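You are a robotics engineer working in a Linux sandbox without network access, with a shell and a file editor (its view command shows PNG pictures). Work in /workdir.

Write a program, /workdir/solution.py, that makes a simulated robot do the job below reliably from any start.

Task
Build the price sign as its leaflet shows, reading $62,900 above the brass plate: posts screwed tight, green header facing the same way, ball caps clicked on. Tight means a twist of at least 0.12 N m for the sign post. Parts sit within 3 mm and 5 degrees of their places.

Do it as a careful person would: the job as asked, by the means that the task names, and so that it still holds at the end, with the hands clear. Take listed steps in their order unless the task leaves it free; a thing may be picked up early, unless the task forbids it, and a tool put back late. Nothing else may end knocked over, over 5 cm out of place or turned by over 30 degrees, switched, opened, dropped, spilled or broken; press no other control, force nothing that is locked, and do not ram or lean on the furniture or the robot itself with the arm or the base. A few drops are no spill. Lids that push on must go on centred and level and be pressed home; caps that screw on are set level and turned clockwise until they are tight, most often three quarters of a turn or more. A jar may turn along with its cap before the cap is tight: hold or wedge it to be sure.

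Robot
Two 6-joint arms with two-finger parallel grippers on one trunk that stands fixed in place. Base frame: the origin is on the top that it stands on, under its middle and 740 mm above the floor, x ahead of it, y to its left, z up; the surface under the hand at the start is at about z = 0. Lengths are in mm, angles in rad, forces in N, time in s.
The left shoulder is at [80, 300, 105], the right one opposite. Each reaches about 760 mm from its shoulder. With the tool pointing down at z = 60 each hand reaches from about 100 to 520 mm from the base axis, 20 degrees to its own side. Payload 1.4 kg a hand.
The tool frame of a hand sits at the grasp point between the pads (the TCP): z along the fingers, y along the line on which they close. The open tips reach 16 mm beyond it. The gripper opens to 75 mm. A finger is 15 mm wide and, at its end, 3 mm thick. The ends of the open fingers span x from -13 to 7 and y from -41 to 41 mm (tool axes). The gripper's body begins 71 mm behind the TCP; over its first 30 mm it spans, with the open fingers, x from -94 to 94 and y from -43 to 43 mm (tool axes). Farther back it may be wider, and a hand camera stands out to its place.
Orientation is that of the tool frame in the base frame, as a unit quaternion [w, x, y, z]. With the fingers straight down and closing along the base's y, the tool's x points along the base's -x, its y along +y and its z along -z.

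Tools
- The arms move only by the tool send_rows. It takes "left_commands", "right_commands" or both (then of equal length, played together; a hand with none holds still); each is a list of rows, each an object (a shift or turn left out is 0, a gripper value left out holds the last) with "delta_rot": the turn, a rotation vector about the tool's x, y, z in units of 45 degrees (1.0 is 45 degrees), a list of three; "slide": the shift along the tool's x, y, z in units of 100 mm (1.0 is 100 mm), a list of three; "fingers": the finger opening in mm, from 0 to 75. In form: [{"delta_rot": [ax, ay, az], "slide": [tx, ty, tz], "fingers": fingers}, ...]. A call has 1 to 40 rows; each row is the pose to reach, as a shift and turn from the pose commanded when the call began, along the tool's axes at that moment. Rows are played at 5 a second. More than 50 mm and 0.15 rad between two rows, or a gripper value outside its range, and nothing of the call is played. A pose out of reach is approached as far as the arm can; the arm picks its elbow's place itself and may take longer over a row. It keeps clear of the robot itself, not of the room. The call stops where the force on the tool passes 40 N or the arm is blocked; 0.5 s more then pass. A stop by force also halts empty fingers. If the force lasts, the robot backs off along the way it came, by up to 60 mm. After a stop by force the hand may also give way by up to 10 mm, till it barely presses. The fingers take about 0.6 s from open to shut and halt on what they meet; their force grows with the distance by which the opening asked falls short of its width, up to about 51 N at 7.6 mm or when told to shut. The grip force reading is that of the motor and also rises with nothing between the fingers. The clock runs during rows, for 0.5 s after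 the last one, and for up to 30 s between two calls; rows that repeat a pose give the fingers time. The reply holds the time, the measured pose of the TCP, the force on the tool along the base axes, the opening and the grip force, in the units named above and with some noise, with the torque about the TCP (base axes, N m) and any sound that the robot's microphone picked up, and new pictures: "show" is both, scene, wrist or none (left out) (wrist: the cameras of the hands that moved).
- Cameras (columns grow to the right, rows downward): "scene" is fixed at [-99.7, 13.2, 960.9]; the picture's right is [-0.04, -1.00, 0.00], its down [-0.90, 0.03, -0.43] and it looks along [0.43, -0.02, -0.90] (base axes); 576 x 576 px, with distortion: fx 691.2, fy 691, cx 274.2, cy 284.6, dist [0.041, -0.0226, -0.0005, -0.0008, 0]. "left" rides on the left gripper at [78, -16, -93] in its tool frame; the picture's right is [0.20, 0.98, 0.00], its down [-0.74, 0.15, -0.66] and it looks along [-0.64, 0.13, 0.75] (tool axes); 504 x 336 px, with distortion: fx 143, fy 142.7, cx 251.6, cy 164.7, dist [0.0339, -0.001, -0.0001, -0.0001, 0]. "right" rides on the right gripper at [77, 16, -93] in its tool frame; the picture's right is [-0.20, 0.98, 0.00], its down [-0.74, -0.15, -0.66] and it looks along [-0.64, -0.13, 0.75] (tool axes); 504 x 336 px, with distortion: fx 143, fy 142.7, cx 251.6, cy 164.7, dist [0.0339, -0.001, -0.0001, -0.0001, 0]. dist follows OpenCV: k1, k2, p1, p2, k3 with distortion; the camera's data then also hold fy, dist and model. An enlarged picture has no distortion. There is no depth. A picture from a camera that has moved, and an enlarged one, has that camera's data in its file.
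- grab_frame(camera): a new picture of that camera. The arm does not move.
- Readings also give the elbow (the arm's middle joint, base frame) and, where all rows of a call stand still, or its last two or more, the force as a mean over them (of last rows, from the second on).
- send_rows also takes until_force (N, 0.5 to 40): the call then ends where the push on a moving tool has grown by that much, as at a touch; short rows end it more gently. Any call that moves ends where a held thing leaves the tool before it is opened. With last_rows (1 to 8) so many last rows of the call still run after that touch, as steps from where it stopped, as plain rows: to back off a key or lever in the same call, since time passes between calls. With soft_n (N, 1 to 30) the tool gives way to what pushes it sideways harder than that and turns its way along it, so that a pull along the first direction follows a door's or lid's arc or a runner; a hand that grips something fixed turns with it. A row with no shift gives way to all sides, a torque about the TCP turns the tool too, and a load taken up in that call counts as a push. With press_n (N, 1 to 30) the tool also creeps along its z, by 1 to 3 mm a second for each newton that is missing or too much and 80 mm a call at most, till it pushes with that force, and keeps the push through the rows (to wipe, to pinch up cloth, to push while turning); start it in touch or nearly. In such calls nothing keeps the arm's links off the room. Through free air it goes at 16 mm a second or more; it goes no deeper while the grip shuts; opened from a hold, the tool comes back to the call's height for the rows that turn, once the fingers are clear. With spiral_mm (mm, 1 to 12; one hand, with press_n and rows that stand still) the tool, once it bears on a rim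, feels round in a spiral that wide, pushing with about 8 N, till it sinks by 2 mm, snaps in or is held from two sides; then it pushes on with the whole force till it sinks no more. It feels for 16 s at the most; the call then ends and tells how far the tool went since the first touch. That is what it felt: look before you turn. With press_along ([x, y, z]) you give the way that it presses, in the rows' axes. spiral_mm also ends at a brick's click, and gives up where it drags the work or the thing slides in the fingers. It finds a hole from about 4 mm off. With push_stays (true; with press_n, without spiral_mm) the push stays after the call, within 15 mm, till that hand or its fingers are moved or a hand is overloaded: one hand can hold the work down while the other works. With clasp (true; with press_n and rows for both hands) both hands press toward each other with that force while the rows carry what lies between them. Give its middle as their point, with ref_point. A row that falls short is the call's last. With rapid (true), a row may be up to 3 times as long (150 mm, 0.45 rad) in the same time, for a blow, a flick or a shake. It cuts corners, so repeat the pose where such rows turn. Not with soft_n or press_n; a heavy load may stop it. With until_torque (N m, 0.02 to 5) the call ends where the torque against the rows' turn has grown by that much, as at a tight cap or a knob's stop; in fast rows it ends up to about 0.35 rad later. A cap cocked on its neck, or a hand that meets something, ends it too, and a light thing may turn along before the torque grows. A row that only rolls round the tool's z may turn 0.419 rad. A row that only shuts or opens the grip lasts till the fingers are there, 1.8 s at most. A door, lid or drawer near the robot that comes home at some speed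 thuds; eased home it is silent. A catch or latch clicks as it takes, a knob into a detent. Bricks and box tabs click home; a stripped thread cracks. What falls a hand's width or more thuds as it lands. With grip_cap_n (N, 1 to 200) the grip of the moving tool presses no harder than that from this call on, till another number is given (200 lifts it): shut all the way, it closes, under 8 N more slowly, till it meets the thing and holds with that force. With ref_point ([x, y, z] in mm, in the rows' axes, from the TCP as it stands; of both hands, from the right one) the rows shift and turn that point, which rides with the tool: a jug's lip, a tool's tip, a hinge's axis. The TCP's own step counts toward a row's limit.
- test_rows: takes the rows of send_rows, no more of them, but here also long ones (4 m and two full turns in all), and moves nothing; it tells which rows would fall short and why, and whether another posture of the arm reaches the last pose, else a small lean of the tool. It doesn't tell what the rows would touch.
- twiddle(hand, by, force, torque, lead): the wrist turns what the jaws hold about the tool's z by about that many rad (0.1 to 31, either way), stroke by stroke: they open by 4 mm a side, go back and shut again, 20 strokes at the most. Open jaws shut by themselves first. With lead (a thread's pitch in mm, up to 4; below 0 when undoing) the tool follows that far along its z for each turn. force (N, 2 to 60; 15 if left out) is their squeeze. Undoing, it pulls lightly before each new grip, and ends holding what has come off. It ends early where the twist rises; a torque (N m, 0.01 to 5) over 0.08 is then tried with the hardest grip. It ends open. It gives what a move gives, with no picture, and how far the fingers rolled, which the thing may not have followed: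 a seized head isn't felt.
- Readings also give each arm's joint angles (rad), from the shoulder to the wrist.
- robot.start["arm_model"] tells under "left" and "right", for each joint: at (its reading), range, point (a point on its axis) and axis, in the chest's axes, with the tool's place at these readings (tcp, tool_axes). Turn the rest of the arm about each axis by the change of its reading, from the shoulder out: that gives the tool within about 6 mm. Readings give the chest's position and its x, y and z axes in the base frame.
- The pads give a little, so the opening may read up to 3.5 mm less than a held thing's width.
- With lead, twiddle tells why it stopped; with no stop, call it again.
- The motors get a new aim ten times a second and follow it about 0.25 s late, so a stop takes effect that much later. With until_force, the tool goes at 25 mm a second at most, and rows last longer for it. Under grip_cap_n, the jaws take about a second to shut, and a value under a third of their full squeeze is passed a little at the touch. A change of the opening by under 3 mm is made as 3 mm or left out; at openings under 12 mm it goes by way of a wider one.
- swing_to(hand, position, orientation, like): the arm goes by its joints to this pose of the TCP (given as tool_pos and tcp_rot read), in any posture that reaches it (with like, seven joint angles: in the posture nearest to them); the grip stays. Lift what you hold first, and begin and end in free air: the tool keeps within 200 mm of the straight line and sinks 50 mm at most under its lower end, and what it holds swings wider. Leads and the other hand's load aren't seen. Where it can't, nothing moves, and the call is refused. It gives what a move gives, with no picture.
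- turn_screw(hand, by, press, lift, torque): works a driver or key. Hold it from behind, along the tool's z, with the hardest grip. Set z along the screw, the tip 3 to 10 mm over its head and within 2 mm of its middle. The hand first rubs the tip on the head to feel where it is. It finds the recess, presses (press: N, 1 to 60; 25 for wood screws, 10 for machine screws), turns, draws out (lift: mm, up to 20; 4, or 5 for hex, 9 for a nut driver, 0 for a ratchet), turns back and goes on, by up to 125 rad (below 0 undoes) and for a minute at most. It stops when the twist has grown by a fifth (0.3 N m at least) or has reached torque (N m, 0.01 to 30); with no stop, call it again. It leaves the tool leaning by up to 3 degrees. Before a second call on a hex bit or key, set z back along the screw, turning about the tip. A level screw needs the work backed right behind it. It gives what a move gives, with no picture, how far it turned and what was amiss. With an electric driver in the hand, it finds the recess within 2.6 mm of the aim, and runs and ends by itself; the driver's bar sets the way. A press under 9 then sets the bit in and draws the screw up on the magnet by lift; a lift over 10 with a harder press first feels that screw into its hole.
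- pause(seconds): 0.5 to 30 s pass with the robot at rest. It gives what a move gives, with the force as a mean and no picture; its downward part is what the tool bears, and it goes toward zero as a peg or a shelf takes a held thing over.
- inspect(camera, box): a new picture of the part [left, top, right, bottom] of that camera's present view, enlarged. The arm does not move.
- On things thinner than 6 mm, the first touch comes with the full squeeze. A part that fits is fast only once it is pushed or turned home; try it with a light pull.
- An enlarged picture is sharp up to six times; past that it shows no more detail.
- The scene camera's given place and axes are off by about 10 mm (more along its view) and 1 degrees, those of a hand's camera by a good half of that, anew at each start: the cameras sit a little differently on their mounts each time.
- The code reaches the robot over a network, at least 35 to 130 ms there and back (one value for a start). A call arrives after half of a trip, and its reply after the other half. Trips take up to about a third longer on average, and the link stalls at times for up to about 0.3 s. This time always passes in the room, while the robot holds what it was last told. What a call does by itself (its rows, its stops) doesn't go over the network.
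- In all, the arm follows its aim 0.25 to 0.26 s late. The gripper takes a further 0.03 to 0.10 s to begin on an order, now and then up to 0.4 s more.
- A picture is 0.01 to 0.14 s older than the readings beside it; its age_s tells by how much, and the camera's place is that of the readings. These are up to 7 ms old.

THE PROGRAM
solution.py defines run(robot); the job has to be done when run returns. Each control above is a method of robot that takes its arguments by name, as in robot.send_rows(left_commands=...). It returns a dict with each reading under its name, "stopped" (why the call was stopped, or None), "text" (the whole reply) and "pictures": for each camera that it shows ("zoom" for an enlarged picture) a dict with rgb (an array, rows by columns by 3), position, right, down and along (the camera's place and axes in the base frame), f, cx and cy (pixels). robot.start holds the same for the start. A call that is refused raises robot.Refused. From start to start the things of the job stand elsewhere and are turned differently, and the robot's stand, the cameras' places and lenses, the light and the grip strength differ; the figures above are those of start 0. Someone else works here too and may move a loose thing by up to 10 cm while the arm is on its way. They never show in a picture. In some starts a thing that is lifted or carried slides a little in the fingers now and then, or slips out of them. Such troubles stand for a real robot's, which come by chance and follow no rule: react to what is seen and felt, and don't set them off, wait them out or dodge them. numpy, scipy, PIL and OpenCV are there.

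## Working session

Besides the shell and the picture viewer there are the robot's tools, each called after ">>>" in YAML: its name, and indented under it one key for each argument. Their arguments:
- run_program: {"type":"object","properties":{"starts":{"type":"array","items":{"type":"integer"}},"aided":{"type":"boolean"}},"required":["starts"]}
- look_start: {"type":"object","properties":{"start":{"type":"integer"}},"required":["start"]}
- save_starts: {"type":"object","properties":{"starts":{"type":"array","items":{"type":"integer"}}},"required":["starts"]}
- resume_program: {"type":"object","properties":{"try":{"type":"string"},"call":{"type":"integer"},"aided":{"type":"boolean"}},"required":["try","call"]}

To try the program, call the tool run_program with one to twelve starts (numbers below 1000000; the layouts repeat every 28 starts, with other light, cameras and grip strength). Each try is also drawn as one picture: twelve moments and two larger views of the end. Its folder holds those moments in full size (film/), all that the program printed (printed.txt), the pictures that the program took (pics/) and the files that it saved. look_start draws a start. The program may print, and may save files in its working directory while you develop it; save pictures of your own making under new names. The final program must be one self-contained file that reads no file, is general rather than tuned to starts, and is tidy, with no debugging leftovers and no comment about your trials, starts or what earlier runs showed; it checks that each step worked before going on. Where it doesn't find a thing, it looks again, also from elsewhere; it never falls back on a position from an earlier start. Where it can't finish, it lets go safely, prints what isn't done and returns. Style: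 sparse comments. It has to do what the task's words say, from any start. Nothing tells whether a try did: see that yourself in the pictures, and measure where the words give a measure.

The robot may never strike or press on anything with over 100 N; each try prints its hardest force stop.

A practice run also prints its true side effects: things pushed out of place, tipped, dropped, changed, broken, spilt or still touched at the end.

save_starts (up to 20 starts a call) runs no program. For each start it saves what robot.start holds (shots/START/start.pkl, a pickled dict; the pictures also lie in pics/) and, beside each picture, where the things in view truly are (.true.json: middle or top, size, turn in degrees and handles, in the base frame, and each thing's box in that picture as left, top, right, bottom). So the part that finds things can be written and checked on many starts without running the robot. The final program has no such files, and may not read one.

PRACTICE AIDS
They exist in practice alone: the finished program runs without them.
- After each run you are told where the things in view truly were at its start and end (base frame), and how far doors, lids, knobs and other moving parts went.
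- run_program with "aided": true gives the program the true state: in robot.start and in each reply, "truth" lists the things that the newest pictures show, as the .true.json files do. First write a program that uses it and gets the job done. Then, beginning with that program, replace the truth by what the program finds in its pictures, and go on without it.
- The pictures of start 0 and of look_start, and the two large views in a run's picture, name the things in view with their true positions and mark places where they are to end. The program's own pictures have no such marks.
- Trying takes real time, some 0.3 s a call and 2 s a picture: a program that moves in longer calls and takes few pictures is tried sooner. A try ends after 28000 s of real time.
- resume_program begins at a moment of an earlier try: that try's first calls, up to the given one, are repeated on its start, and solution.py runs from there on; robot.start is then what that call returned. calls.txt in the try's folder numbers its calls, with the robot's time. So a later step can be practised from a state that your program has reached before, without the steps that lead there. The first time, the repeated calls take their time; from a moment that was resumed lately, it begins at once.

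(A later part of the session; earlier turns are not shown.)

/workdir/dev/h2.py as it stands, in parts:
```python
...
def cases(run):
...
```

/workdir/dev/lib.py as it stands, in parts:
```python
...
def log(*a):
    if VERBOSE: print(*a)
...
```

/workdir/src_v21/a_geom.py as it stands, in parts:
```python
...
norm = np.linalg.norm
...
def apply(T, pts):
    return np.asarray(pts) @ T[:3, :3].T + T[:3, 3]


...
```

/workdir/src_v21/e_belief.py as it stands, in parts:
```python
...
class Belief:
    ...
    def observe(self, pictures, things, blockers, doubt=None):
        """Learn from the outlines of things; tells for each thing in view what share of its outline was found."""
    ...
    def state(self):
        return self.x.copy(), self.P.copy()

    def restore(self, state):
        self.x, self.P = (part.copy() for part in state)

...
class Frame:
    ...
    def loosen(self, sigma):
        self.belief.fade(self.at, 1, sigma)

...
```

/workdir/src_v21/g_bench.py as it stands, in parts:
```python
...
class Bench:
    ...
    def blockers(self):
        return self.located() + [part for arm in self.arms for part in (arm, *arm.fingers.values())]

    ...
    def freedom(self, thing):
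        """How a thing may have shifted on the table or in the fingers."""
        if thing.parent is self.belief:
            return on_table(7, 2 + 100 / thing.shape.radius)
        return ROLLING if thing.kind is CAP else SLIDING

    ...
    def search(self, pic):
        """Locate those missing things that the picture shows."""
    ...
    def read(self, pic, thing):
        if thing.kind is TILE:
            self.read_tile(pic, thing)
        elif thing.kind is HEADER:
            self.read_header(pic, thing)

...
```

```bash
cd /workdir && cat src/b_vision.py; cat dev/dbg.py; cat sh.sh; cat build.py
```

```text
# ---------------------------------------------------------------- pictures

def chroma(rgb):
    level = np.log(rgb + 4.)
    return level[..., 0] - level[..., 1], level[..., 1] - level[..., 2]


def ramp(x, low, high):
    return np.clip((x - low) / (high - low), 0, 1)


def table_colour(rgb):
    """The colour of the commonest chroma among the pixels of middling brightness."""
    rgb = cv2.blur(rgb.astype(np.float32), (5, 5))
    level = rgb.mean(-1)
    rgb = rgb[(level > 0.55 * np.percentile(level, 80)) & (level < 235)]
    uv = np.stack(chroma(rgb), 1)
    near = np.ones(len(uv), bool)
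    for radius in (0.12, 0.08, 0.05):
        off = norm(uv - np.median(uv[near], 0), axis=1)
        near = off <= max(radius, off.min())
    u, v = np.median(uv[near], 0)
    return (np.median(rgb[near, 1]) + 4) * np.exp([u, 0, -v]) - 4


def likeness(material, rgb, table):
    """How well colours fit a material, from 0 to 1, judged against the colour of the grey table."""
    u, v = (a - b for a, b in zip(chroma(rgb), chroma(table)))
    level = rgb.mean(-1)
    if material == "red":
        return ramp(u - 0.7 * np.maximum(v, 0), 0.06, 0.20)
    if material == "green":
        return ramp(0.5 * np.minimum(v, 0.15) - u, 0.11, 0.24)
    if material == "brass":
        return ramp(v - 0.3 * np.maximum(u - 0.3, 0), 0.11, 0.28)
    if material == "bright brass":
        return ramp(v, 0.40, 0.65)
    if material == "plate":
        return ramp(v, 0.28, 0.50) * (1 - likeness("red", rgb, table))
    if material == "wood":
        return ramp(v, 0.08, 0.20) * ramp(u, 0.0, 0.08) * ramp(v - 0.7 * u, -0.05, 0.03)
    if material == "dark":
        return ramp(-level, -115, -80) * ramp(-np.abs(u), -0.25, -0.15) * ramp(-v, -0.2, -0.08)
    grey = ramp(-np.abs(u), -0.22, -0.12) * ramp(-v, -0.24, -0.12)
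    return grey * (ramp(level / table.mean(), 1.15, 1.35) if material == "paper" else ramp(level, 35, 60))


def camera_pose(shot):
    return pose(upright(np.array([shot["right"], shot["down"], shot["along"]], float).T), shot["position"])


class Picture:
    """A shot with its lens; its pose follows what is believed about the camera that took it."""

    def __init__(self, shot, camera):
        self.rgb = cv2.GaussianBlur(shot["rgb"].astype(np.float32), (0, 0), 0.7)
        self.camera = camera
        if camera.arm:
            camera.arm.stand(camera_pose(shot) @ inv(camera.mount))
        self.f = np.array([shot["f"], shot.get("fy", shot["f"])])
        self.c = np.array([shot["cx"], shot["cy"]]) - 0.5
        self.k = np.array(shot.get("dist", np.zeros(5)), float)
        self.size = np.array(self.rgb.shape[1::-1])

    @property
    def pose(self):
        return self.camera.pose

    def distort(self, xy):
        k, x, y = self.k, xy[..., 0], xy[..., 1]
        r = np.minimum(x * x + y * y, 6.)
        s = 1 + r * (k[0] + r * (k[1] + r * k[4]))
        return np.stack([x * s + 2 * k[2] * x * y + k[3] * (r + 2 * x * x),
                         y * s + 2 * k[3] * x * y + k[2] * (r + 2 * y * y)], -1)

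    def project(self, pts):
        """Pixels of points given in the camera's frame."""
        return self.distort(pts[..., :2] / np.maximum(pts[..., 2:], 1.)) * self.f + self.c

    def pixels(self, pts):
        return self.project(apply(inv(self.pose), pts))

    def on_plane(self, px, z):
        """Where the sight lines of pixels meet the level z."""
        seen = (np.asarray(px, float) - self.c) / self.f
        xy = seen.copy()
        for _ in range(8):
            xy += 0.9 * (seen - self.distort(xy))
        C = self.pose
        ray = np.concatenate([xy, np.ones_like(xy[..., :1])], -1) @ C[:3, :3].T
        return C[:3, 3] + ray * (z - C[2, 3]) / np.minimum(ray[..., 2:], -1e-3)

    def inside(self, px, margin=2):
        return ((px >= margin) & (px < self.size - 1 - margin)).all(-1)

    def colours(self, px):
        px = px.astype(np.float32)
        return cv2.remap(self.rgb, px[..., 0], px[..., 1], cv2.INTER_LINEAR, borderMode=cv2.BORDER_REPLICATE)

    def likeness(self, material, rgb=None):
        return likeness(material, self.rgb if rgb is None else rgb, self.camera.table)

    def face(self, T, x, y, z, least=0.12):
        """The colours, over ranges of x and z, on a part of the plane y of a thing at T; None unless it faces the camera."""
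        across, up = np.meshgrid(np.arange(*x), np.arange(*z))
        pts = apply(T, np.stack([across, np.full(up.shape, y), up], -1))
        px = self.pixels(pts)
        facing = unit(self.pose[:3, 3] - pts.mean((0, 1))) @ -T[:3, 1]
        return self.colours(px) if facing > least and self.inside(px).all() else None

    def silhouette(self, shape, T, border=0):
        """A mask of the shape at T and the pixel of the mask's corner; None if it is far out of view."""
        local = inv(self.pose) @ T
        hulls = [self.project(apply(local, solid.pts)) for solid, _ in shape.solids]
        low, high = np.floor(np.vstack(hulls).min(0)) - border, np.ceil(np.vstack(hulls).max(0)) + border
        if (high - low > 3 * self.size).any() or apply(local, shape.pts)[:, 2].min() < 10:
            return None
        mask = np.zeros((high - low + 1).astype(int)[::-1], np.uint8)
        for px in hulls:
            cv2.fillConvexPoly(mask, cv2.convexHull(((px - low) * 16).round().astype(np.int32)), 1, shift=4)
        return mask, low.astype(int)

    def mask(self, shape, T):
        outline = self.silhouette(shape, T)
        if outline is None:
            return np.zeros(self.size[::-1], bool)
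        return window(outline[0], -outline[1], self.size) > 0


def read_glyph(face):
    """The sign that fits a tile's face (x from -21, z from 14) best, and how well it fits."""
    def strokes(image):
        return cv2.GaussianBlur(image, (0, 0), 1.2) - cv2.GaussianBlur(image, (0, 0), 6)

    level = face.mean(-1)
    ink = strokes(1 - level / cv2.morphologyEx(level, cv2.MORPH_CLOSE, np.ones((9, 9))))
    fits = {}
    for sign, lines in GLYPHS.items():
        drawn = np.zeros((46, 36), np.float32)
        cv2.polylines(drawn, [np.int32(line).reshape(-1, 2) - np.int32([-18, 17]) for line in lines], False, 1, 2)
        fits[sign] = cv2.matchTemplate(ink, strokes(drawn), cv2.TM_CCOEFF_NORMED).max()
    log("   glyph", sorted(((round(float(v), 2), k) for k, v in fits.items()), reverse=True)[:3])  #dbg
    return max(fits.items(), key=lambda item: item[1])


def end_taper(face):
    """By how many mm a light tile, shown at four pixels to the mm, is narrower at its first end than at its last."""
    if face is None:
        return 0
    level = face.mean(-1)
    widths = ramp(level / np.median(level[40:-40, 40:-40]), 0.8, 0.9).sum(1) / 4
    rows = np.flatnonzero(widths > 32)
    return widths[rows[-8:-2]].mean() - widths[rows[2:8]].mean() if len(rows) > 200 else 0


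def window(image, corner, size):
    """A part of an image, filled with zeros where it reaches beyond it."""
    move = np.array([[1., 0, -corner[0]], [0, 1, -corner[1]]])
    return cv2.warpAffine(image, move, (int(size[0]), int(size[1])), flags=cv2.INTER_NEAREST)


def best_overlap(pic, votes, shape, T, play):
    """Slide a shape over the table, by play mm at most, to where it covers the most votes.

    Returns their sum, the share of the silhouette that this makes, and the new pose.
    """
    outline = pic.silhouette(shape, T)
    if outline is None:
        return 0, 0, T
    mask, corner = outline
    centre = apply(T, shape.centre)
    reach = int(np.clip(play * pic.f[0] / norm(centre - pic.pose[:3, 3]), 2, 200))
    area = window(votes, corner - reach, np.array(mask.shape[::-1]) + 2 * reach)
    _, gain, _, spot = cv2.minMaxLoc(cv2.matchTemplate(area, mask.astype(np.float32), cv2.TM_CCORR))
    moved = pic.on_plane(pic.pixels(centre) + spot - reach, centre[2])
    return gain, gain / mask.sum(), shift(*(moved - centre)) @ T


def patches(pic, votes, least):
    """The middles of the connected patches of positive votes that show at least so many mm² of table."""
    mask = cv2.morphologyEx((votes > 0).astype(np.uint8), cv2.MORPH_CLOSE, np.ones((3, 3)))
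    _, _, stats, middles = cv2.connectedComponentsWithStats(mask)
    stats, middles = stats[1:], middles[1:]
    scale = norm(pic.on_plane(middles, 20) - pic.pose[:3, 3], axis=1) / pic.f[0]
    area = stats[:, cv2.CC_STAT_AREA] * scale ** 2
    return [middles[k] for k in np.argsort(-area) if area[k] > least and stats[k, cv2.CC_STAT_AREA] > 8]


def best_pose(pic, votes, kind, middle):
    """The resting pose of a kind of thing that best explains the votes round a pixel, as best_overlap gives it."""
    shape, trials = kind.shape, []
    for rest, yaws in kind.rests:
        centre = apply(rest, shape.centre)
        spot = pic.on_plane(middle, centre[2])
        for yaw in yaws:
            T = flat(*spot[:2], yaw) @ shift(-centre[0], -centre[1]) @ rest
            trials.append(best_overlap(pic, votes, shape, T, 0.7 * shape.radius + 10))
    T = max(trials, key=lambda trial: trial[0])[2]
    about = shift(*apply(T, shape.centre))
    return max((best_overlap(pic, votes, shape, about @ turn(Z, angle) @ inv(about) @ T, 10)
                for angle in np.linspace(-1, 1, 7) * min(0.15, 10 / shape.radius)), key=lambda trial: trial[0])


def pixel_rates(pic, T, p, normal):
    """How fast the points p of a shape at T (camera frame) move along the normals under a twist of the shape."""
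    q = apply(T, p)
    px = pic.project(q)
    rate = np.stack([((pic.project(q + 0.01 * axis) - px) * normal).sum(1) / 0.01 for axis in T[:3, :3].T], 1)
    return np.c_[rate, np.cross(p, rate)]


def find_edges(pic, T, shape, doubt, hidden):
    """Match the outline of a shape at T (camera frame), whose twist has the covariance doubt, to edges.

    Returns, for each match, the shape's point and tangent, the edge's pixel and normal, the pixels searched
    and the least scatter to expect; and how many points were sought.
    """
    eye = inv(T)[:3, 3]
    width = 2 if pic.f[0] < 250 else 3
    step = np.clip(5 * norm(eye - shape.centre) / pic.f[0], shape.radius / 60, 6)
    found, sought = [np.zeros((0, 12))], 0
    for material, p, tangent, out in shape.contours(eye, step):
        q = apply(T, p)
        keep = (q[:, 2] > 15) & pic.inside(pic.project(q), 2 * width)
        if keep.any():
            keep[keep] = ~hidden(p[keep]) & ~hidden(p[keep] + 2 * out[keep] + (material == "rim") * 0.5 * Z)
        p, q, tangent, out = p[keep], q[keep], tangent[keep], out[keep]
        px = pic.project(q)
        along = unit(pic.project(q + 0.1 * tangent @ T[:3, :3].T) - px)
        normal = along[:, ::-1] * (1, -1)
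        normal *= np.sign(((pic.project(q + 0.1 * out @ T[:3, :3].T) - px) * normal).sum(1))[:, None]
        rates = pixel_rates(pic, T, p, normal)
        spread = np.sqrt(((rates @ doubt) * rates).sum(1))
        scale = norm(rates[:, :3], axis=1)
        scatter = np.maximum(0.5, 0.15 * scale)
        reach = np.minimum(3 * spread + np.maximum(3, 4 * scatter), 90)
        keep = (spread < 2 * scale) & (scale > 1) if material == "rim" else np.ones(len(p), bool)
        if not keep.any():
            continue
        p, tangent, px, along, normal, reach, scatter = (a[keep] for a in (p, tangent, px, along, normal, reach, scatter))
        where, seen = strongest_edges(pic, material, px, along, normal, reach, width)
        found.append(np.c_[p, tangent, px + where[:, None] * normal, normal, reach, scatter][seen])
        sought += len(p)
    return np.split(np.vstack(found), [3, 6, 8, 10, 11], axis=1), sought


def strongest_edges(pic, material, px, along, normal, reach, width):
    """How far along each normal the material ends, and whether such an edge was seen."""
    span = int(reach.max()) + 2 * width + 1
    offsets = np.arange(-span, span + 1)
    line = px[:, None] + offsets[None, :, None] * normal[:, None]
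    profile = np.mean([pic.colours(line + s * along[:, None]) for s in (-1.5, 0, 1.5)], 0)
    smooth = cv2.blur(profile, (width, 1), anchor=(0, 0))
    mid = np.arange(2 * width, len(offsets) - 2 * width)
    inner, outer = smooth[:, mid - 2 * width + 1], smooth[:, mid + width]
    slope = norm(profile[:, mid + 1] - profile[:, mid - 1], axis=-1)
    if material == "rim":
        gate = ramp(np.log((inner[..., 0] + 4) / (outer[..., 0] + 4)), 0.05, 0.2)
    elif material == "white":
        gate = pic.likeness(material, inner) * ramp(norm(inner - outer, axis=-1), 5, 15)
    elif material == "dark":
        gate = pic.likeness(material, inner) * ramp(outer.mean(-1) / (inner.mean(-1) + 4), 1.1, 1.4)
    else:
        inside, outside = (np.maximum(pic.likeness(material, rgb), (material == "red") * pic.likeness("plate", rgb))
                           for rgb in (inner, outer))
        gate = ramp(inside - outside, 0.2, 0.6)
    if material == "brass":
        brighter = pic.likeness("bright brass", inner) - pic.likeness("bright brass", outer)
        gate = np.maximum(gate, 0.6 * outside * ramp(brighter, 0.5, 0.9))
    if material == "green":
        greener = ramp(chroma(outer)[0] - chroma(inner)[0], 0.01, 0.06)
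        gate = np.maximum(gate, 0.7 * greener * ramp(outer.mean(-1) / (inner.mean(-1) + 4), 1.1, 1.4))
    peak = np.zeros(slope.shape, bool)
    peak[:, 1:-1] = (slope[:, 1:-1] >= slope[:, :-2]) & (slope[:, 1:-1] > slope[:, 2:])
    far = np.abs(offsets[mid]) / reach[:, None]
    score = peak * gate * np.sqrt(slope) * (1 - 0.5 * far ** 2) * (far <= 1) * pic.inside(line[:, mid], width)
    best = np.clip(score.argmax(1), 1, len(mid) - 2)
    a, b, c = (slope[np.arange(len(px)), best + d] for d in (-1, 0, 1))
    return offsets[mid][best] + 0.5 * (a - c) / np.minimum(a - 2 * b + c, -1e-6), score.max(1) > 1.2


import pickle, time, traceback
np.set_printoptions(precision=2, suppress=True, linewidth=200)
_LOG = []
_N = [0]


def log(*a):
    with open("log.txt", "a") as f:
        print(*a, file=f)


def snap(pictures, things, bench):
    for pic in pictures:
        im = (255 * (np.clip(pic.rgb, 0, 255) / 255) ** .7).astype('u1')[..., ::-1].copy()
        C = inv(pic.pose)
        for t in things:
            T = C @ t.pose
            for m, p, _, o in t.shape.contours(inv(T)[:3, 3], 2.):
                q = apply(T, p); q = q[q[:, 2] > 5]
                u = pic.project(q).round().astype(int)
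                u = u[(u >= 0).all(1) & (u[:, 0] < im.shape[1]) & (u[:, 1] < im.shape[0])]; im[u[:, 1], u[:, 0]] = (255, 255, 0)
        cv2.putText(im, str(_N[0]), (3, 16), 0, .55, (0, 255, 255), 2)
        cv2.imwrite("s%03d.jpg" % _N[0], im, [cv2.IMWRITE_JPEG_QUALITY, 92]); log("  snap", _N[0], pic.camera.name); _N[0] += 1


class Recorder:
    def __init__(self, robot):
        self.robot, self.start, self.Refused, self.n = robot, robot.start, robot.Refused, 0
        self.file = open("rec.pkl", "wb"); pickle.dump(robot.start, self.file)

    def __getattr__(self, name):
        def call(**kw):
            self.n += 1
            try:
                r = getattr(self.robot, name)(**kw)
            except self.robot.Refused as e:
                pickle.dump((name, kw, str(e)), self.file); log("REFUSED", name, e); raise
            pickle.dump((name, kw, r), self.file); self.file.flush()
            if name not in ("inspect", "grab_frame"):
                text = r["text"]
                extra = [l for l in text.split("\n") if not l.startswith(("left_", "right_", "clock", "chest"))]
                log("   #%d" % self.n, name, " ".join(extra)[:400])
            return r
        return call
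#!/bin/bash
# sh.sh run pattern before after [occurrence]
f=$(ls -d /workdir/runs/$1|head -1)/log.txt
sed -E "s/(right|left) joints allow[^]]*\]//g; s/; the commanded pose (now lies|is now).* ([0-9.]+)$/ \2/; s/stopped in row ([0-9]+) \((left|right) hand\): /STOP\1 /; s/the force on the tool changed by as much as was asked/force/; s/ M \[[^]]*\]//; s/ rows \{\}/r/; s/ None / /; s/'//g; s/  +/ /g; s/out of reach, approached as far as the arm can/OOR/; s/\(1 is at the shoulder\)//" $f | grep -vE "^ #[0-9]+ send_rows *$|^ #[0-9]+ send_rows +STOP| route|^ \[\]|^ saw \{[a-z]*: [0-9.]*\}$|every row is in reach${SKIP:+|$SKIP}" > /tmp/sh.txt
n=$(grep -n -E "$2" /tmp/sh.txt | sed -n "${5:-1}p" | cut -d: -f1)
sed -n "$((n-$3>0?n-$3:1)),$((n+$4))p" /tmp/sh.txt | cut -c1-${W:-170}
import sys,glob,re
src=''.join(open(f).read() for f in sorted(glob.glob('/workdir/src/[a-z]_*.py')))
if len(sys.argv)>1 and sys.argv[1]=='final':
    src=''.join(l for l in src.splitlines(True) if not l.rstrip().endswith('#dbg'))
else:
    src+=open('/workdir/dev/dbg.py').read()
    for f in sys.argv[1:]: src+='\n\n'+open(f).read()
compile(src,'s','exec');open('/workdir/solution.py','w').write(src);print(len(src.splitlines()),'lines')
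```

```bash
cd /workdir && cat dev/h1.py dev/h2.py dev/lib.py dev/replay.py; cat dev/k1.py; ls dev v | head -120
```

```text
# replay run with the v21 code; at each check of a held thing save what is needed to redo it offline
import sys,pickle,io
src=open('/workdir/dev/replay.py').read().replace("open('/workdir/dev/lib.py').read()","open('/workdir/dev/lib.py').read().replace('/workdir/src/','/workdir/src_v21/')")
exec(src)
run=sys.argv[1];R=Replay(run+'/');J=Job(R);b=J.bench;old=b.check;cases=[]
def check(pics,things,landmarks=()):
    held=[t for t in things if t.parent in b.arms]
    if held:
        arm=held[0].parent;tr=R.rec[R.i-1][2].get('truth')
        fr=[(t.name,(None if t.parent is None else 'w' if t.parent is b.belief else t.parent.name),t.pivot,t.rest,t.grasp) for t in b.things]
        pic=pics[0]
        cases.append(dict(call=R.i,state=b.belief.state(),frames=fr,arms=[(a.read,a.read_q,a.load,a.gap,a.angles) for a in b.arms],
            pic={k:(v.astype(np.float16) if k=='rgb' else v) for k,v in pic.__dict__.items() if k!='camera'},cam=pic.camera.name,
            things=[b.things.index(t) for t in things],marks=[b.things.index(t) for t in landmarks],truth=tr))
    return old(pics,things,landmarks)
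b.check=check
try: J.build()
except (Exception,StopIteration) as e: print('end',repr(e)[:80])
print(run,R.i,len(R.rec),len(cases));pickle.dump((R.start,cases),open(f'/workdir/v/cases_{run}.pkl','wb'))
exec(open('/workdir/dev/lib.py').read())
class Stub:
    def __init__(s,start): s.start=start
def cases(run):
    start,C=pickle.load(open(f'/workdir/v/cases_{run}.pkl','rb'));J=Job(Stub(start));b=J.bench
    par={'w':b.belief,None:None,'plinth':b.plinth,'rack':b.rack,'left':b.arms[0],'right':b.arms[1]}
    for c in C:
        b.belief.restore(c['state'])
        for t,(n,p,pv,rest,g) in zip(b.things,c['frames']): t.parent,t.pivot,t.rest,t.grasp=par[p],pv,rest,g
        for a,v in zip(b.arms,c['arms']):
            a.read,a.read_q,a.load,a.gap,a.angles=v;a.cache=None;a.held=next((t for t in b.things if t.parent is a),None)
            for s,f in a.fingers.items(): f.attach(a,shift(y=s*a.gap/2),0)
        pic=Picture.__new__(Picture);pic.__dict__.update(c['pic']);pic.rgb=pic.rgb.astype(np.float32)
        pic.camera={'scene':b.scene,'left':b.arms[0].camera,'right':b.arms[1].camera}[c['cam']]
        yield J,c,pic,[b.things[k] for k in c['things']],[b.things[k] for k in c['marks']]
def counts(b,pic,t):
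    s=Sighting(pic,t,[(x,x.pose) for x in b.blockers()],0.03,None,b.belief.P);return s.fitting(),s.sought
if __name__=='__main__':
  for run in sys.argv[1:]:
    for J,c,pic,things,marks in cases('021_start'+run):
        b=J.bench;t=next(t for t in things if t.parent in b.arms);s0=b.belief.state();rel0=t.rel
        sh=b.observe([pic],[*things,*marks]).get(t,1)
        mv=norm(apply(t.rel,t.shape.pts)-apply(rel0,t.shape.pts),axis=1).max()
        if sh<.65 or mv>2.5:
            n0=counts(b,pic,t);s1=b.belief.state();res=[]
            for reach in (0.01,.7,1,1.5,2):
                b.belief.restore(s1);t.loosen(b.freedom(t));b.belief.x[t.at]+=reach*b.freedom(t)*b.dice.normal(size=6)
                b.belief.observe([pic],[t],b.blockers());n=counts(b,pic,t);res.append((n[0]-.4*(n[1]-n[0]),n,round(norm(apply(t.rel,t.shape.pts)-apply(rel0,t.shape.pts),axis=1).max())))
            best=max(res)
            print(run,c['call'],t.name,'f%d'%pic.f[0],'share %.2f moved %.1f'%(sh,mv),'%d/%d'%n0,'-> %d/%d'%best[1],best[2],'mm')
import pickle,json,sys,glob,time
for f in sorted(glob.glob('/workdir/src/[a-y]_*.py')): exec(compile(open(f).read(),f,'exec'))
np.set_printoptions(precision=2,suppress=True,linewidth=170)
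VERBOSE=False
def log(*a):
    if VERBOSE: print(*a)
def snap(*a,**k): pass
def draw(pic,things,scale=1,gamma=.7):
    im=(255*(np.clip(pic.rgb,0,255)/255)**gamma).astype('u1')[...,::-1].copy()
    im=cv2.resize(im,None,fx=scale,fy=scale,interpolation=cv2.INTER_CUBIC)
    C=inv(pic.pose)
    for t in things:
        T=C@t.pose
        for m,p,_,o in t.shape.contours(inv(T)[:3,3],1.5):
            q=apply(T,p);q=q[q[:,2]>5]
            u=((pic.project(q)+.5)*scale-.5).round().astype(int)
            u=u[(u>=0).all(1)&(u[:,0]<im.shape[1])&(u[:,1]<im.shape[0])];im[u[:,1],u[:,0]]=(255,255,0)
    return im
def grid(ims,cols,path='/workdir/v/a.png'):
    h=max(i.shape[0] for i in ims);w=max(i.shape[1] for i in ims);rows=-(-len(ims)//cols)
    W=np.zeros((h*rows,w*min(cols,len(ims)),3),'u1')
    for k,i in enumerate(ims): W[k//cols*h:k//cols*h+i.shape[0],k%cols*w:k%cols*w+i.shape[1]]=i
    cv2.imwrite(path,W)
def truth(s):
    out=[]
    for c in ('scene','left','right'):
        for t in json.load(open(f'/workdir/shots/{s}/pics/000_{c}.true.json'))['things']:
            if not any(t['name']==o['name'] and t['centre']==o['centre'] for o in out): out.append(t)
    return out
def records(run):
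    f=open(glob.glob(f'/workdir/runs/{run.rstrip("/")}{"" if run.endswith("/") else "*"}/rec.pkl')[0],'rb');st=pickle.load(f);out=[]
    while True:
        try: out.append(pickle.load(f))
        except EOFError: return st,out
def readpose(r,side): return pose(Rotation.from_quat(np.roll(r[side+'_tcp_rot'],-1)).as_matrix(),r[side+'_tool_pos'])
exec(open('/workdir/dev/lib.py').read())
class Replay:
    """Feeds recorded replies to the program: moves in order, pictures from the same standstill."""
    class Refused(Exception): pass
    def __init__(s,run):
        s.start,s.rec=records(run);s.i=0;s.used=set()
    def block(s):
        j=s.i
        while j<len(s.rec) and s.rec[j][0]!='send_rows': j+=1
        return j
    def send_rows(s,**kw):
        j=s.block();n,k,r=s.rec[j];s.i=j+1
        assert ('left_commands' in k)==('left_commands' in kw),(j,'side')
        return r
    def test_rows(s,**kw):
        for j in range(s.i,s.block()):
            if s.rec[j][0]=='test_rows' and j not in s.used: s.used.add(j);return s.rec[j][2]
        return {'text':'ok'}
    def grab_frame(s,camera):
        return next(r for n,k,r in s.rec[s.i:s.block()] if n=='grab_frame' and k['camera']==camera)
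    def inspect(s,camera,box):
        c=[(np.abs(np.subtract(k['box'],box)).sum(),j) for j,(n,k,r) in enumerate(s.rec) if s.i<=j<s.block() and n=='inspect' and k['camera']==camera]
        return s.rec[min(c)[1]][2]
exec(open('/workdir/dev/lib.py').read())
import os
B=[]
for run in sorted(glob.glob('/workdir/runs/02[01]*')+glob.glob('/workdir/runs/018*')):
    s,R=records(os.path.basename(run)+'/');ch={a:Chain(s,a) for a in('left','right')};prev={}
    for i,(n,k,r) in enumerate(R):
        if n!='send_rows' or not isinstance(r,dict): continue
        a='left' if 'left_commands' in k else 'right';row=k[a+'_commands'][-1]
        D=pose(rot(np.array(row['delta_rot'])*np.pi/4),np.array(row['slide'])*100);T=readpose(r,a)
        q=np.array(r[a+'_joint angles'])[Chain.JOINTS];_,p,ax=ch[a].forward(q)
        J=np.r_[np.cross(ax,T[:3,3]-p).T,ax.T];F=np.array(r[a+'_wrist_force'])
        tau=J.T@np.r_[F/1000,r[a+'_moment']]
        if a in prev and not r['stopped'] and 'out of reach' not in r['text'] and norm(D[:3,3])<45 and norm(rotvec(D))<.1:
            T0,tau0,F0=prev[a];want=T0@D
            d=np.r_[T[:3,3]-want[:3,3],rotvec(T@inv(want))]
            if abs(F[2]-F0[2])>9:
                B.append(np.r_[np.linalg.solve(J,d),tau-tau0])
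                if k.get('until_force',0)>20: print(run[-3:],i+1,d[:3],F-F0,B[-1][:6]*1000,B[-1][6:])
        prev[a]=(T,tau,F)
B=np.vstack(B);print(len(B))
for j in range(6):
    c=(B[:,j]@B[:,6+j])/(B[:,6+j]@B[:,6+j]);print(j,'k',round(1/c),'corr',np.corrcoef(B[:,j],B[:,6+j])[0,1].round(2),'tau sd',B[:,6+j].std().round(2),'res',(B[:,j]-c*B[:,6+j]).std().round(4))
dev:
arm.pkl
base.py
c1.py
dbg.py
ed.py
ev.py
f2.py
f3.py
f4.py
f5.py
fake.py
fing.pkl
h1.py
h2.py
h3.py
h4.py
ins.py
k1.py
k2.py
kin.py
lib.py
mv.py
p1.py
p2.py
p3.py
pv.py
pv2.py
pv3.py
pvall.sh
q1.py
q2.py
q3.py
q4.py
q5.py
q6.py
q7.py
replay.py
rp.py
s1.py
skip.py
sl.py
sn.py
t1.py
t10.py
t11.py
t12.py
t13.py
t14.py
t15.py
t16.py
t17.py
t18.py
t19.py
t2.py
t20.py
t21.py
t22.py
t23.py
t24.py
t25.py
t26.py
t27.py
t28.py
t29.py
t3.py
t30.py
t31.py
t32.py
t4.py
t5.py
t6.py
t7.py
t8.py
t9.py
tr.py

v:
a.png
a0.png
b.png
cases_021_start101.pkl
cases_021_start104.pkl
cases_021_start108.pkl
cases_021_start85.pkl
cases_021_start86.pkl
cases_021_start87.pkl
f0.txt
f1.txt
h1a.txt
m0.png
m1.png
m2.png
m3.png
o1.txt
o2.txt
```

```bash
cd /workdir && cat dev/fake.py; cat dev/ev.py
```

```text
exec(open('/workdir/dev/lib.py').read())
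import traceback
class Fake:
    class Refused(Exception): pass
    def __init__(s,n):
        s.start=pickle.load(open(f'/workdir/shots/{n}/start.pkl','rb'));s.r={k:v for k,v in s.start.items() if k.startswith(('left_','right_'))}
        s.T={a:readpose(s.start,a) for a in('left','right')};s.ch={a:Chain(s.start,a) for a in s.T};s.t=0;s.hard=0;s.width=0
    def test_rows(s,**k): return {'text':'ok'}
    def send_rows(s,**k):
        a='left' if 'left_commands' in k else 'right';rows=k[a+'_commands'];assert 1<=len(rows)<=40,len(rows)
        P=np.eye(4)
        for r in rows:
            D=pose(rot(np.array(r['delta_rot'])*np.pi/4),np.array(r['slide'])*100)
            v=rotvec(inv(P)@D);pure=norm(D[:3,3])<1e-9 and norm(v[:2])<1e-9
            assert norm(D[:3,3]-P[:3,3])<50 and norm(v)<(0.419 if pure else 0.15),(D,P,v);P=D
            q=s.ch[a].inverse(s.T[a]@D);assert s.ch[a].margin(q)>-0.01 or k.get("until_force",0)>20,('limit',q)
        s.T[a]=s.T[a]@D;s.t+=len(rows)/5+.6;st=None
        if 'fingers' in r: s.r[a+'_finger_gap']=max(r['fingers'],s.width)if r['fingers']==0 else r['fingers']
        if k.get('until_torque',0)>.15:
            s.hard+=1
            if s.hard%6 in(5,0): st='torque'
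        s.r[a+'_tool_pos']=s.T[a][:3,3];s.r[a+'_tcp_rot']=np.roll(Rotation.from_matrix(s.T[a][:3,:3]).as_quat(),1);s.r[a+'_joint angles']=np.insert(q,2,0)
        return dict(s.r,stopped=st,text='',pictures={},clock=s.t,heard='snap' if k.get('until_force',0)>30 or k.get('until_force')==26 and s.t%2<1 else '')
def place(b,n):
    tr=truth(n);g=lambda nm:[t for t in tr if t['name']==nm]
    F=lambda t:flat(*t['centre'][:2],t['yaw']*DEG)
    b.plinth.attach(b.belief,F(g('sign plinth')[0]),0);b.header.attach(b.belief,F(g('sign header')[0]),0)
    d=g('dollar tile')[0];b.rack.attach(b.belief,F(d)@shift(26),0)
    for t,o in zip(b.posts,g('sign post')): t.attach(b.belief,F(o),0)
    for t,o in zip(b.caps,g('ball cap')):
        T=turn(Z,CAPYAW(o))@CAP.rests[0][0];T=shift(*(np.r_[o['centre'][:2],0]-apply(T,CAP.shape.centre)*[1,1,0]))@T;t.attach(b.belief,T,0)
    h=g('sign header')[0];yaw=h['yaw']*DEG;yaw=yaw if np.sin(yaw)<0 else yaw+np.pi
    b.leaflet.attach(b.belief,flat(*h['centre'][:2],yaw)@shift(100,85),0)
    for t,c in zip(b.tiles,'095$2036'): t.sign=None;t.true=c
    assert all(t.located for t in b.things),[t.name for t in b.things if not t.located]
def simulate(n,seed=0):
    global CAPYAW
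    rng=np.random.default_rng(n+100*seed);CAPYAW=lambda o:rng.uniform(0,6.3) if seed else (o['yaw']+180)*DEG
    R=Fake(n);J=Job(R);b=J.bench;place(b,n);ev=[]
    b.shoot=lambda c,r=None:c.lens;b.zoom=lambda c,*a,**k:c.lens;b.observe=lambda pics,things,*a,**k:{t:1 for t in things};b.search=b.forget_moved=lambda p:None
    b.read=lambda p,t:setattr(t,'sign',getattr(t,'true',HEADING))
    truey=b.plinth.pose[:3,1].copy()
    if b.plinth.pose[1,0]>0: b.plinth.redefine(turn(Z,np.pi))
    b.shows_plate=lambda p:b.plinth.pose[:3,1]@truey>0
    pick=J.surround
    def p2(t,arm,k,h): R.width=t.kind.grasps[k].width;ev.append(f'{t.name[0]}{arm.name[0].upper()}{k}') if t.parent is not b.plinth else 0;pick(t,arm,k,h)
    J.surround=p2
    t0=time.time()
    try: J.build()
    except Exception as e: print(n,'EXC',repr(e)[:200],traceback.format_exc().split('\n')[-5:-3] if not isinstance(e,Trouble) else '')
    print(n,' '.join(ev),'sim',round(R.t),'cpu',round(time.time()-t0),flush=True)
    return J
if __name__=='__main__':
    for n in eval(sys.argv[1]): simulate(n,int(sys.argv[2]) if len(sys.argv)>2 else 0)
# ev.py run a b name : per call truth of a named thing near the hand
exec(open('/workdir/dev/lib.py').read())
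run=sys.argv[1];s,R=records(run);a,b=int(sys.argv[2]),int(sys.argv[3]);name=sys.argv[4]
for i,(n,k,r) in enumerate(R[:b]):
    if i+1<a or n!='send_rows' or not isinstance(r,dict): continue
    side='left' if 'left_commands' in k else 'right'
    p=np.array(r[side+'_tool_pos'])
    c=sorted([t for t in r.get('truth') or [] if name in t['name']],key=lambda t:norm(t['centre']-p))[:1]
    pl=[t for t in r.get('truth') or [] if t['name']=='sign plinth']
    print(i+1,len(k[side+'_commands']),k.get('until_force',''),p,np.round(r[side+'_wrist_force']),r[side+'_finger_gap'],r.get('heard',''),*[(t['centre'],t['tilt']) for t in c],*[t['centre'][:2] for t in pl])
```

```bash
cd /workdir && cat > dev/h5.py <<'EOF'
exec(open('/workdir/dev/h2.py').read().split("if __name__")[0])
# for held things: base share, and the best restart (share, distance); then the same with a made-up slide
rng=np.random.default_rng(1)
for run in sys.argv[1:]:
    out=[];tot=0
    for J,c,pic,things,marks in cases('021_start'+run):
        b=J.bench;t=next(t for t in things if t.parent in b.arms);s0=b.belief.state();rel0=t.rel
        sh=b.observe([pic],[*things,*marks]).get(t,1);tot+=1
        if sh<.65:
            b.belief.restore(s0);b.observe([pic],[x for x in (*things,*marks) if x is not t]);s1=b.belief.state();res=[]
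            for reach in (0.01,.7,.7,1,1,1.5):
                b.belief.restore(s1);t.loosen(b.freedom(t));b.belief.x[t.at]+=reach*b.freedom(t)*b.dice.normal(size=6)
                s=b.belief.observe([pic],[t],b.blockers()).get(t,0);res.append((round(s,2),round(norm(apply(t.rel,t.shape.pts)-apply(rel0,t.shape.pts),axis=1).max())))
            out.append('%d%s%s %.2f>%.2f/%d'%(c['call'],t.name[0],'w' if pic.f[0]<150 else 'z',sh,*max(res)))
    print(run,tot,' | '.join(out),flush=True)
EOF
(python3 dev/h5.py 85 86 87 > v/o1.txt 2>&1 &) ; python3 dev/h5.py 101 104 108 > v/o2.txt 2>&1; sleep 20; cat v/o1.txt v/o2.txt
```

```text
85 35 145tw 0.44>0.76/6 | 147tz 0.65>0.68/3
86 78 150tz 0.64>0.64/2 | 152tz 0.63>0.64/2 | 155tz 0.59>0.57/1 | 241tz 0.60>0.80/5 | 383pz 0.35>0.82/4 | 627cz 0.64>0.92/4 | 732cz 0.38>0.63/3
87 83 146tz 0.62>0.76/3 | 149tz 0.60>0.60/0 | 206tz 0.64>0.83/4 | 234pz 0.60>0.78/3 | 666cz 0.46>0.70/4 | 668cz 0.50>0.56/13 | 670cz 0.59>0.60/3 | 672cz 0.60>0.61/3 | 675cz 0.62>0.74/1 | 703cz 0.64>0.70/1
101 55 88tw 0.62>0.74/8 | 90tz 0.41>0.66/4 | 92tz 0.58>0.57/10 | 94tz 0.64>0.63/1 | 103tz 0.49>0.58/6 | 243pz 0.60>0.87/4 | 477hw 0.23>0.58/42 | 478hz 0.33>0.60/25 | 480hz 0.63>0.67/37 | 482hz 0.61>0.66/26 | 505hz 0.59>0.74/42 | 509hz 0.63>0.65/20 | 532hz 0.48>0.79/42 | 536hw 0.58>0.68/30
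104 124 68tz 0.52>0.52/3 | 91tz 0.61>0.63/3 | 115tz 0.42>0.42/3 | 117tz 0.49>0.57/23 | 142tz 0.45>0.47/14 | 144tz 0.62>0.64/2 | 246tz 0.41>0.43/1 | 248tz 0.49>0.72/10 | 250tz 0.54>0.54/1 | 381tz 0.48>0.68/10 | 383tz 0.53>0.53/4 | 406tz 0.56>0.56/3 | 408tz 0.59>0.68/6 | 410tz 0.60>0.77/8 | 433tz 0.60>0.61/4 | 435tz 0.64>0.68/6 | 437tz 0.59>0.60/1 | 460tz 0.58>0.62/5 | 522tz 0.58>0.70/9 | 524tz 0.54>0.73/6 | 526tz 0.59>0.64/3 | 641tz 0.58>0.59/2 | 679tz 0.60>0.62/1 | 681tz 0.49>0.51/1 | 683tz 0.49>0.56/20 | 686tz 0.49>0.62/9 | 706tw 0.38>0.79/10 | 717tz 0.54>0.62/10 | 739tz 0.63>0.63/3 | 741tz 0.64>0.67/3 | 743tz 0.61>0.62/1 | 765tw 0.42>0.79/2 | 866pz 0.62>0.84/4 | 1076hw 0.33>0.53/11 | 1077hw 0.51>0.51/6 | 1079hw 0.50>0.54/9 | 1081hw 0.50>0.53/4 | 1089hw 0.50>0.50/6 | 1132cz 0.34>0.82/5 | 1173cz 0.01>0.46/13 | 1177cw 0.60>0.74/6
108 25 161tw 0.62>0.74/4
```

```bash
cd /workdir && for r in runs/0{18,19,20,21}_start*; do grep -n -B7 -A1 "left the tool" $r/log.txt 2>/dev/null | grep -E " rows |left the tool" | sed -E "s/ M \[[^]]*\]//; s/  +/ /g" | cut -c1-190 | tail -4 | sed "s|^|$(basename $r) |"; done; cat dev/skip.py | head -30
```

```text
018_start34 2048- left 14 rows {} at [199.6 20.8 287.6] F [ 0.2 -2.2 1.6] gap 23.0 None 954.4
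018_start34 2049: #709 send_rows left joints allow a turn about the tool's z of: [1.92, -2.443] heard: thud stopped in row 9 (left hand): the held thing left the tool; the commanded pose is now the meas
018_start34 2050: left 13 rows {'show': 'wrist'} at [124.7 32.6 138.2] F [ 0.4 -1.2 0.7] gap 0.0 stopped in row 9 (left hand): the held thing left the tool; the commanded pose is now the measured one 95
018_start34 2051:TROUBLE the left arm was stopped: stopped in row 9 (left hand): the held thing left the tool; the commanded pose is now the measured one
020_start56 263- right 3 rows {} at [357.2 -41.1 91.5] F [3.5 1.9 0.5] gap 8.4 None 120.5
020_start56 267: #89 send_rows right joints allow a turn about the tool's z of: [2.618, -1.571] stopped in row 7 (right hand): the held thing left the tool; the commanded pose is now the measured one
020_start56 268: right 11 rows {'show': 'wrist'} at [214.9 -63.3 154.9] F [1.1 2.7 1.5] gap 0.0 stopped in row 7 (right hand): the held thing left the tool; the commanded pose is now the measured one 12
020_start56 269:TROUBLE the right arm was stopped: stopped in row 7 (right hand): the held thing left the tool; the commanded pose is now the measured one
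021_start104 2817- left 2 rows {} at [334.7 208.8 77.7] F [-0.6 1. -2. ] gap 19.8 None 1305.5
021_start104 2823: #814 send_rows left joints allow a turn about the tool's z of: [1.745, -1.745] stopped in row 8 (left hand): the held thing left the tool; the commanded pose is now the measured one
021_start104 2824: left 16 rows {'show': 'wrist'} at [147.9 234.2 164.1] F [0.8 0.6 1.2] gap 0.0 stopped in row 8 (left hand): the held thing left the tool; the commanded pose is now the measured one 131
021_start104 2825:TROUBLE the left arm was stopped: stopped in row 8 (left hand): the held thing left the tool; the commanded pose is now the measured one
021_start108 568- right 2 rows {} at [ 309.5 -289.2 93.4] F [2.7 0.4 0.1] gap 8.4 None 261.7
021_start108 574: #188 send_rows right joints allow a turn about the tool's z of: [1.745, -2.618] heard: thud stopped in row 16 (right hand): the held thing left the tool; the commanded pose is now the m
021_start108 575: right 16 rows {} at [ 255.7 -242.6 177.1] F [-0.7 -0.8 -1.5] gap 0.0 stopped in row 16 (right hand): the held thing left the tool; the commanded pose is now the measured one 266.7
021_start108 576:TROUBLE the right arm was stopped: stopped in row 16 (right hand): the held thing left the tool; the commanded pose is now the measured one
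021_start85 767- left 4 rows {} at [374.4 188.2 90.1] F [-1.5 0.5 -1.8] gap 8.5 None 377.4
021_start85 773: #254 send_rows left joints allow a turn about the tool's z of: [4.014, -0.175] stopped in row 5 (left hand): the held thing left the tool; the commanded pose is now the measured one
021_start85 774: left 19 rows {} at [373.4 182.6 208. ] F [ 1. 0.5 -1.4] gap 0.0 stopped in row 5 (left hand): the held thing left the tool; the commanded pose is now the measured one 379.0
021_start85 775:TROUBLE the left arm was stopped: stopped in row 5 (left hand): the held thing left the tool; the commanded pose is now the measured one
021_start87 1774: #616 send_rows right joints allow a turn about the tool's z of: [1.571, -2.793] stopped in row 6 (right hand): the held thing left the tool; the commanded pose is now the measured one
021_start87 1775: right 20 rows {} at [ 294.1 -298.2 178.5] F [ 2.5 -0.4 0.6] gap 0.0 stopped in row 6 (right hand): the held thing left the tool; the commanded pose is now the measured one 912.6
021_start87 1776:TROUBLE the right arm was stopped: stopped in row 6 (right hand): the held thing left the tool; the commanded pose is now the measured one
SKIP=0
```

```bash
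cd /workdir && cat > dev/c2.py <<'EOF'
exec(open('/workdir/dev/lib.py').read())
import os,re
# per cap put: believed heights, with sounds
for run in sorted(glob.glob('/workdir/runs/02[01]_*')):
    L=open(run+'/log.txt').read().split('\n');cur=None
    for l in L:
        if l.startswith('STEP') or l.startswith('TROUBLE'):
            if cur: print(os.path.basename(run)[-8:],' '.join(cur)[:330])
            cur=[] if 'cap' in l else None
        if cur is None: continue
        if l.startswith('PICK'): cur.append('P'+l.split()[4])
        m=re.match(r'\s+left \[\s*(\S+)\s+(\S+)\s+(\S+)',l)
        if m: cur.append(m[3][:4])
        m=re.search(r'heard: (\w+)',l)
        if m: cur.append(m[1].upper())
        m=re.search(r"until_force': (\d+)",l)
        if m and m[1]!='15': cur.append('f'+m[1])
    if cur: print(os.path.basename(run)[-8:],' '.join(cur)[:330])
EOF
python3 dev/c2.py
```

```text
_start57 P6 f6 14.1 13.4 13.2 13.2 13.4 13.5 13.5 13.4 13.3 13.3 13.4 13.3 13.3 13.4 13.1 13.5 13.0 6.91 f6 2.97 f26 -0.3 1.5 1.5 P0
_start57 P0
_start57 P0
_start57 P0
_start57 P0
_start57 P0
_start62 P13 f6 0.96 f8 0.84 0.83 0.83 P10 f6 2.79 f26 0.13 2.71 2.71 P0 SNAP f31
_start62 P9 f6 1.28 f8 1.18 1.42 1.42 P4 f6 2.64 SNAP f26 0.68 0.69 0.69
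_start67 P8 f6 4.01 f26 1.25 -0.1 -0.1 P0 SNAP f31
_start67 P11 f6 1.42 f8 -0.1 0.82 0.82 P4 f6 1.7 SNAP f26 -0.9 -0.2 -0.2
_start68 P8 f6 15.9 15.6 15.5 15.2 15.3 15.2 15.1 14.8 15.3 14.9 15.0 15.3 14.6 15.0 14.9 15.1 14.6 15.0 14.7 15.0 14.4 14.4 f6 17.3 16.0 15.5 15.9 15.4 15.2 15.6 15.4 15.3 15.3 15.2 15.1 15.5 15.5 15.1 15.0 15.4 14.6 14.8 15.4 14.4 14.4 f6 16.2 15.6 15.5 15.5 15.6 15.3 15.0 15.5 15.5 15.3 14.6 15.4 14.9 14.4 15.2 15.2 14.7 15.1 15.5 14.
_start68 f6 1.78 f8 0.28 0.37 0.37 P11 f6 -0.8 f8 -0.8 -1.2 -1.2 P5 f6 12.7 10.9 11.8 9.66 f6 2.94 SNAP f26 1.55 1.16 1.16
_start76 P10 f6 10.3 9.65 6.47 f6 1.93 f26 3.56 2.41 2.41 P2 SNAP f31
_start76 P8
_start76 P6 f6 13.7 13.4 13.7 13.6 13.4 13.5 13.4 13.7 13.5 13.3 13.1 8.86 f6 2.88 f26 9.56 9.56 f6 14.2 13.8 13.6 13.0 9.06 f6 3.04 f26 4.93 4.83 4.83 THUD P2
_start76 P2
_start76 P2
_start76 P2
_start76 P2
start104 P10 f6 11.5 12.0 11.3 12.6 12.3 11.3 12.5 12.5 11.6 12.1 10.5 11.0 12.3 12.1 9.19 f6 4.08 f26 3.1 3.52 3.52 P2 SNAP f31
start104 P8
start104 f6 f6 f6 f6 f6
_start84 P8 f6 11.7 11.3 11.3 10.9 10.8 10.9 10.9 11.1 11.5 11.2 11.2 11.2 11.2 11.2 10.9 11.3 11.2 11.0 11.3 10.9 10.5 10.5 f6 2.35 f26 0.29 2.08 2.08 P2 SNAP f31
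_start84 P4 f6 10.9 11.1 11.0 10.1 8.63 10.8 11.2 11.2 11.1 11.1 11.0 10.8 10.8 10.4 11.0 11.0 11.1 11.2 9.2 9.89 10.9 10.9 f6 11.4 8.4 f6 2.35 SNAP f26 -0.6 -0.5 -0.5 f6 0.49 f26 -2.3 -1.9 -1.9 P4
_start84 P4 f31 P4 f31
_start84 P4 f31 P4 f31
_start84 P4 f31 P4
_start84 P4 f31 P4 f31
_start84 P4 f31 P4 f31
_start86 P5 f6 10.7 10.0 10.4 11.0 11.0 11.1 9.83 11.0 10.4 10.9 11.0 11. 11.0 10.8 10.9 11.1 11.1 10.9 11.1 11.0 11.1 11.1 f6 11.6 11.3 10.9 10.8 9.63 11.1 10.1 7.47 f6 2.12 f26 2.48 3.93 3.93 P0
_start86 P0 SNAP f31
_start86 P8 f6 11.5 11. 12.2 12.5 12.5 12.3 12.5 11.9 12.1 12.4 10.9 12.2 10.1 11.9 6.5 f6 3.34 f26 3. 1.85 1.85 f6 12.9 12.5 12.5 12.9 12.6 12.9 12.9 12.7 12.8 12.8 12.6 12.7 12.7 12.6 12.4 12.7 12.7 12.6 12.8 12.8 12.7 12.7 f6 12.6 12.1 12.2 12.0 12.2 12.1 11.8 12.1 12.1 12.1 12.1 12.1 12.2 12.1 12.2 12.3 12.2 12.2 12.2 12.2 12.2 12.2
_start86 f6 13.3 12.8 12.6 12.5 12.5 12.7 12.7 12.7 12.7 12.5 12.8 12.7 11.7 12.2 12.7 12.9 12.9 10.6 f6 4.27 f26 2.96 1.12 1.12 P0 SNAP f31
_start87 P11 f6 0.76 f8 0.55 0.77 P6 f6 13.9 12.5 12.2 12.2 12.4 12.2 12.2 12.1 12.2 12.4 12.2 12.3 12.0 12.4 12.2 12. 12.1 12.4 12.3 12.5 12.3 12.3 f6 13.8 13.3 12.9 13.4 13.4 13.2 13.5 13.4 13.1 13.3 13.1 12.9 12.9 13.0 13.1 12.9 12.8 12.9 13.2 13.1 13.0 13.0 f6 14.2 13.3 13.1 13.0 13.1 13.0 12.9 13.2 13.0 12.9 12.9 13.1 13.1 13.1 13.2
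_start87 f6 1.98 f8 2.04 2.33 P4
_start87 P6 f6 4.07 SNAP f26 2.41 1.81 1.81 POP f6 3.9 f26 4.98 3.51 3.51 f6 13.3 11.0 f6 10.5 12.5 12.6 12.5 12.5 12.5 12.6 12.6 12.5 12.5 12.4 12.5 12.7 12.5 12.8 10.2 f6 8.09 f26 9.18 9.18
_start87 f6 f6
_start96 P8
_start96 P16 f6 -1.5 f8 -1.6 -0.4 P8 f6 3.62 f26 4.26 3.64 3.64 f6 3.95 f26 3.34 2.78 2.78 f6 4.34 f26 4.31 3.84 3.84
_start96 f6 12.7 6.88 f6 4.33 f26 2.25 1.22 1.22 f6 11.1 7.04 f6 3.53 f26 0.72 -0.2 -0.2 P0 SNAP f31
```

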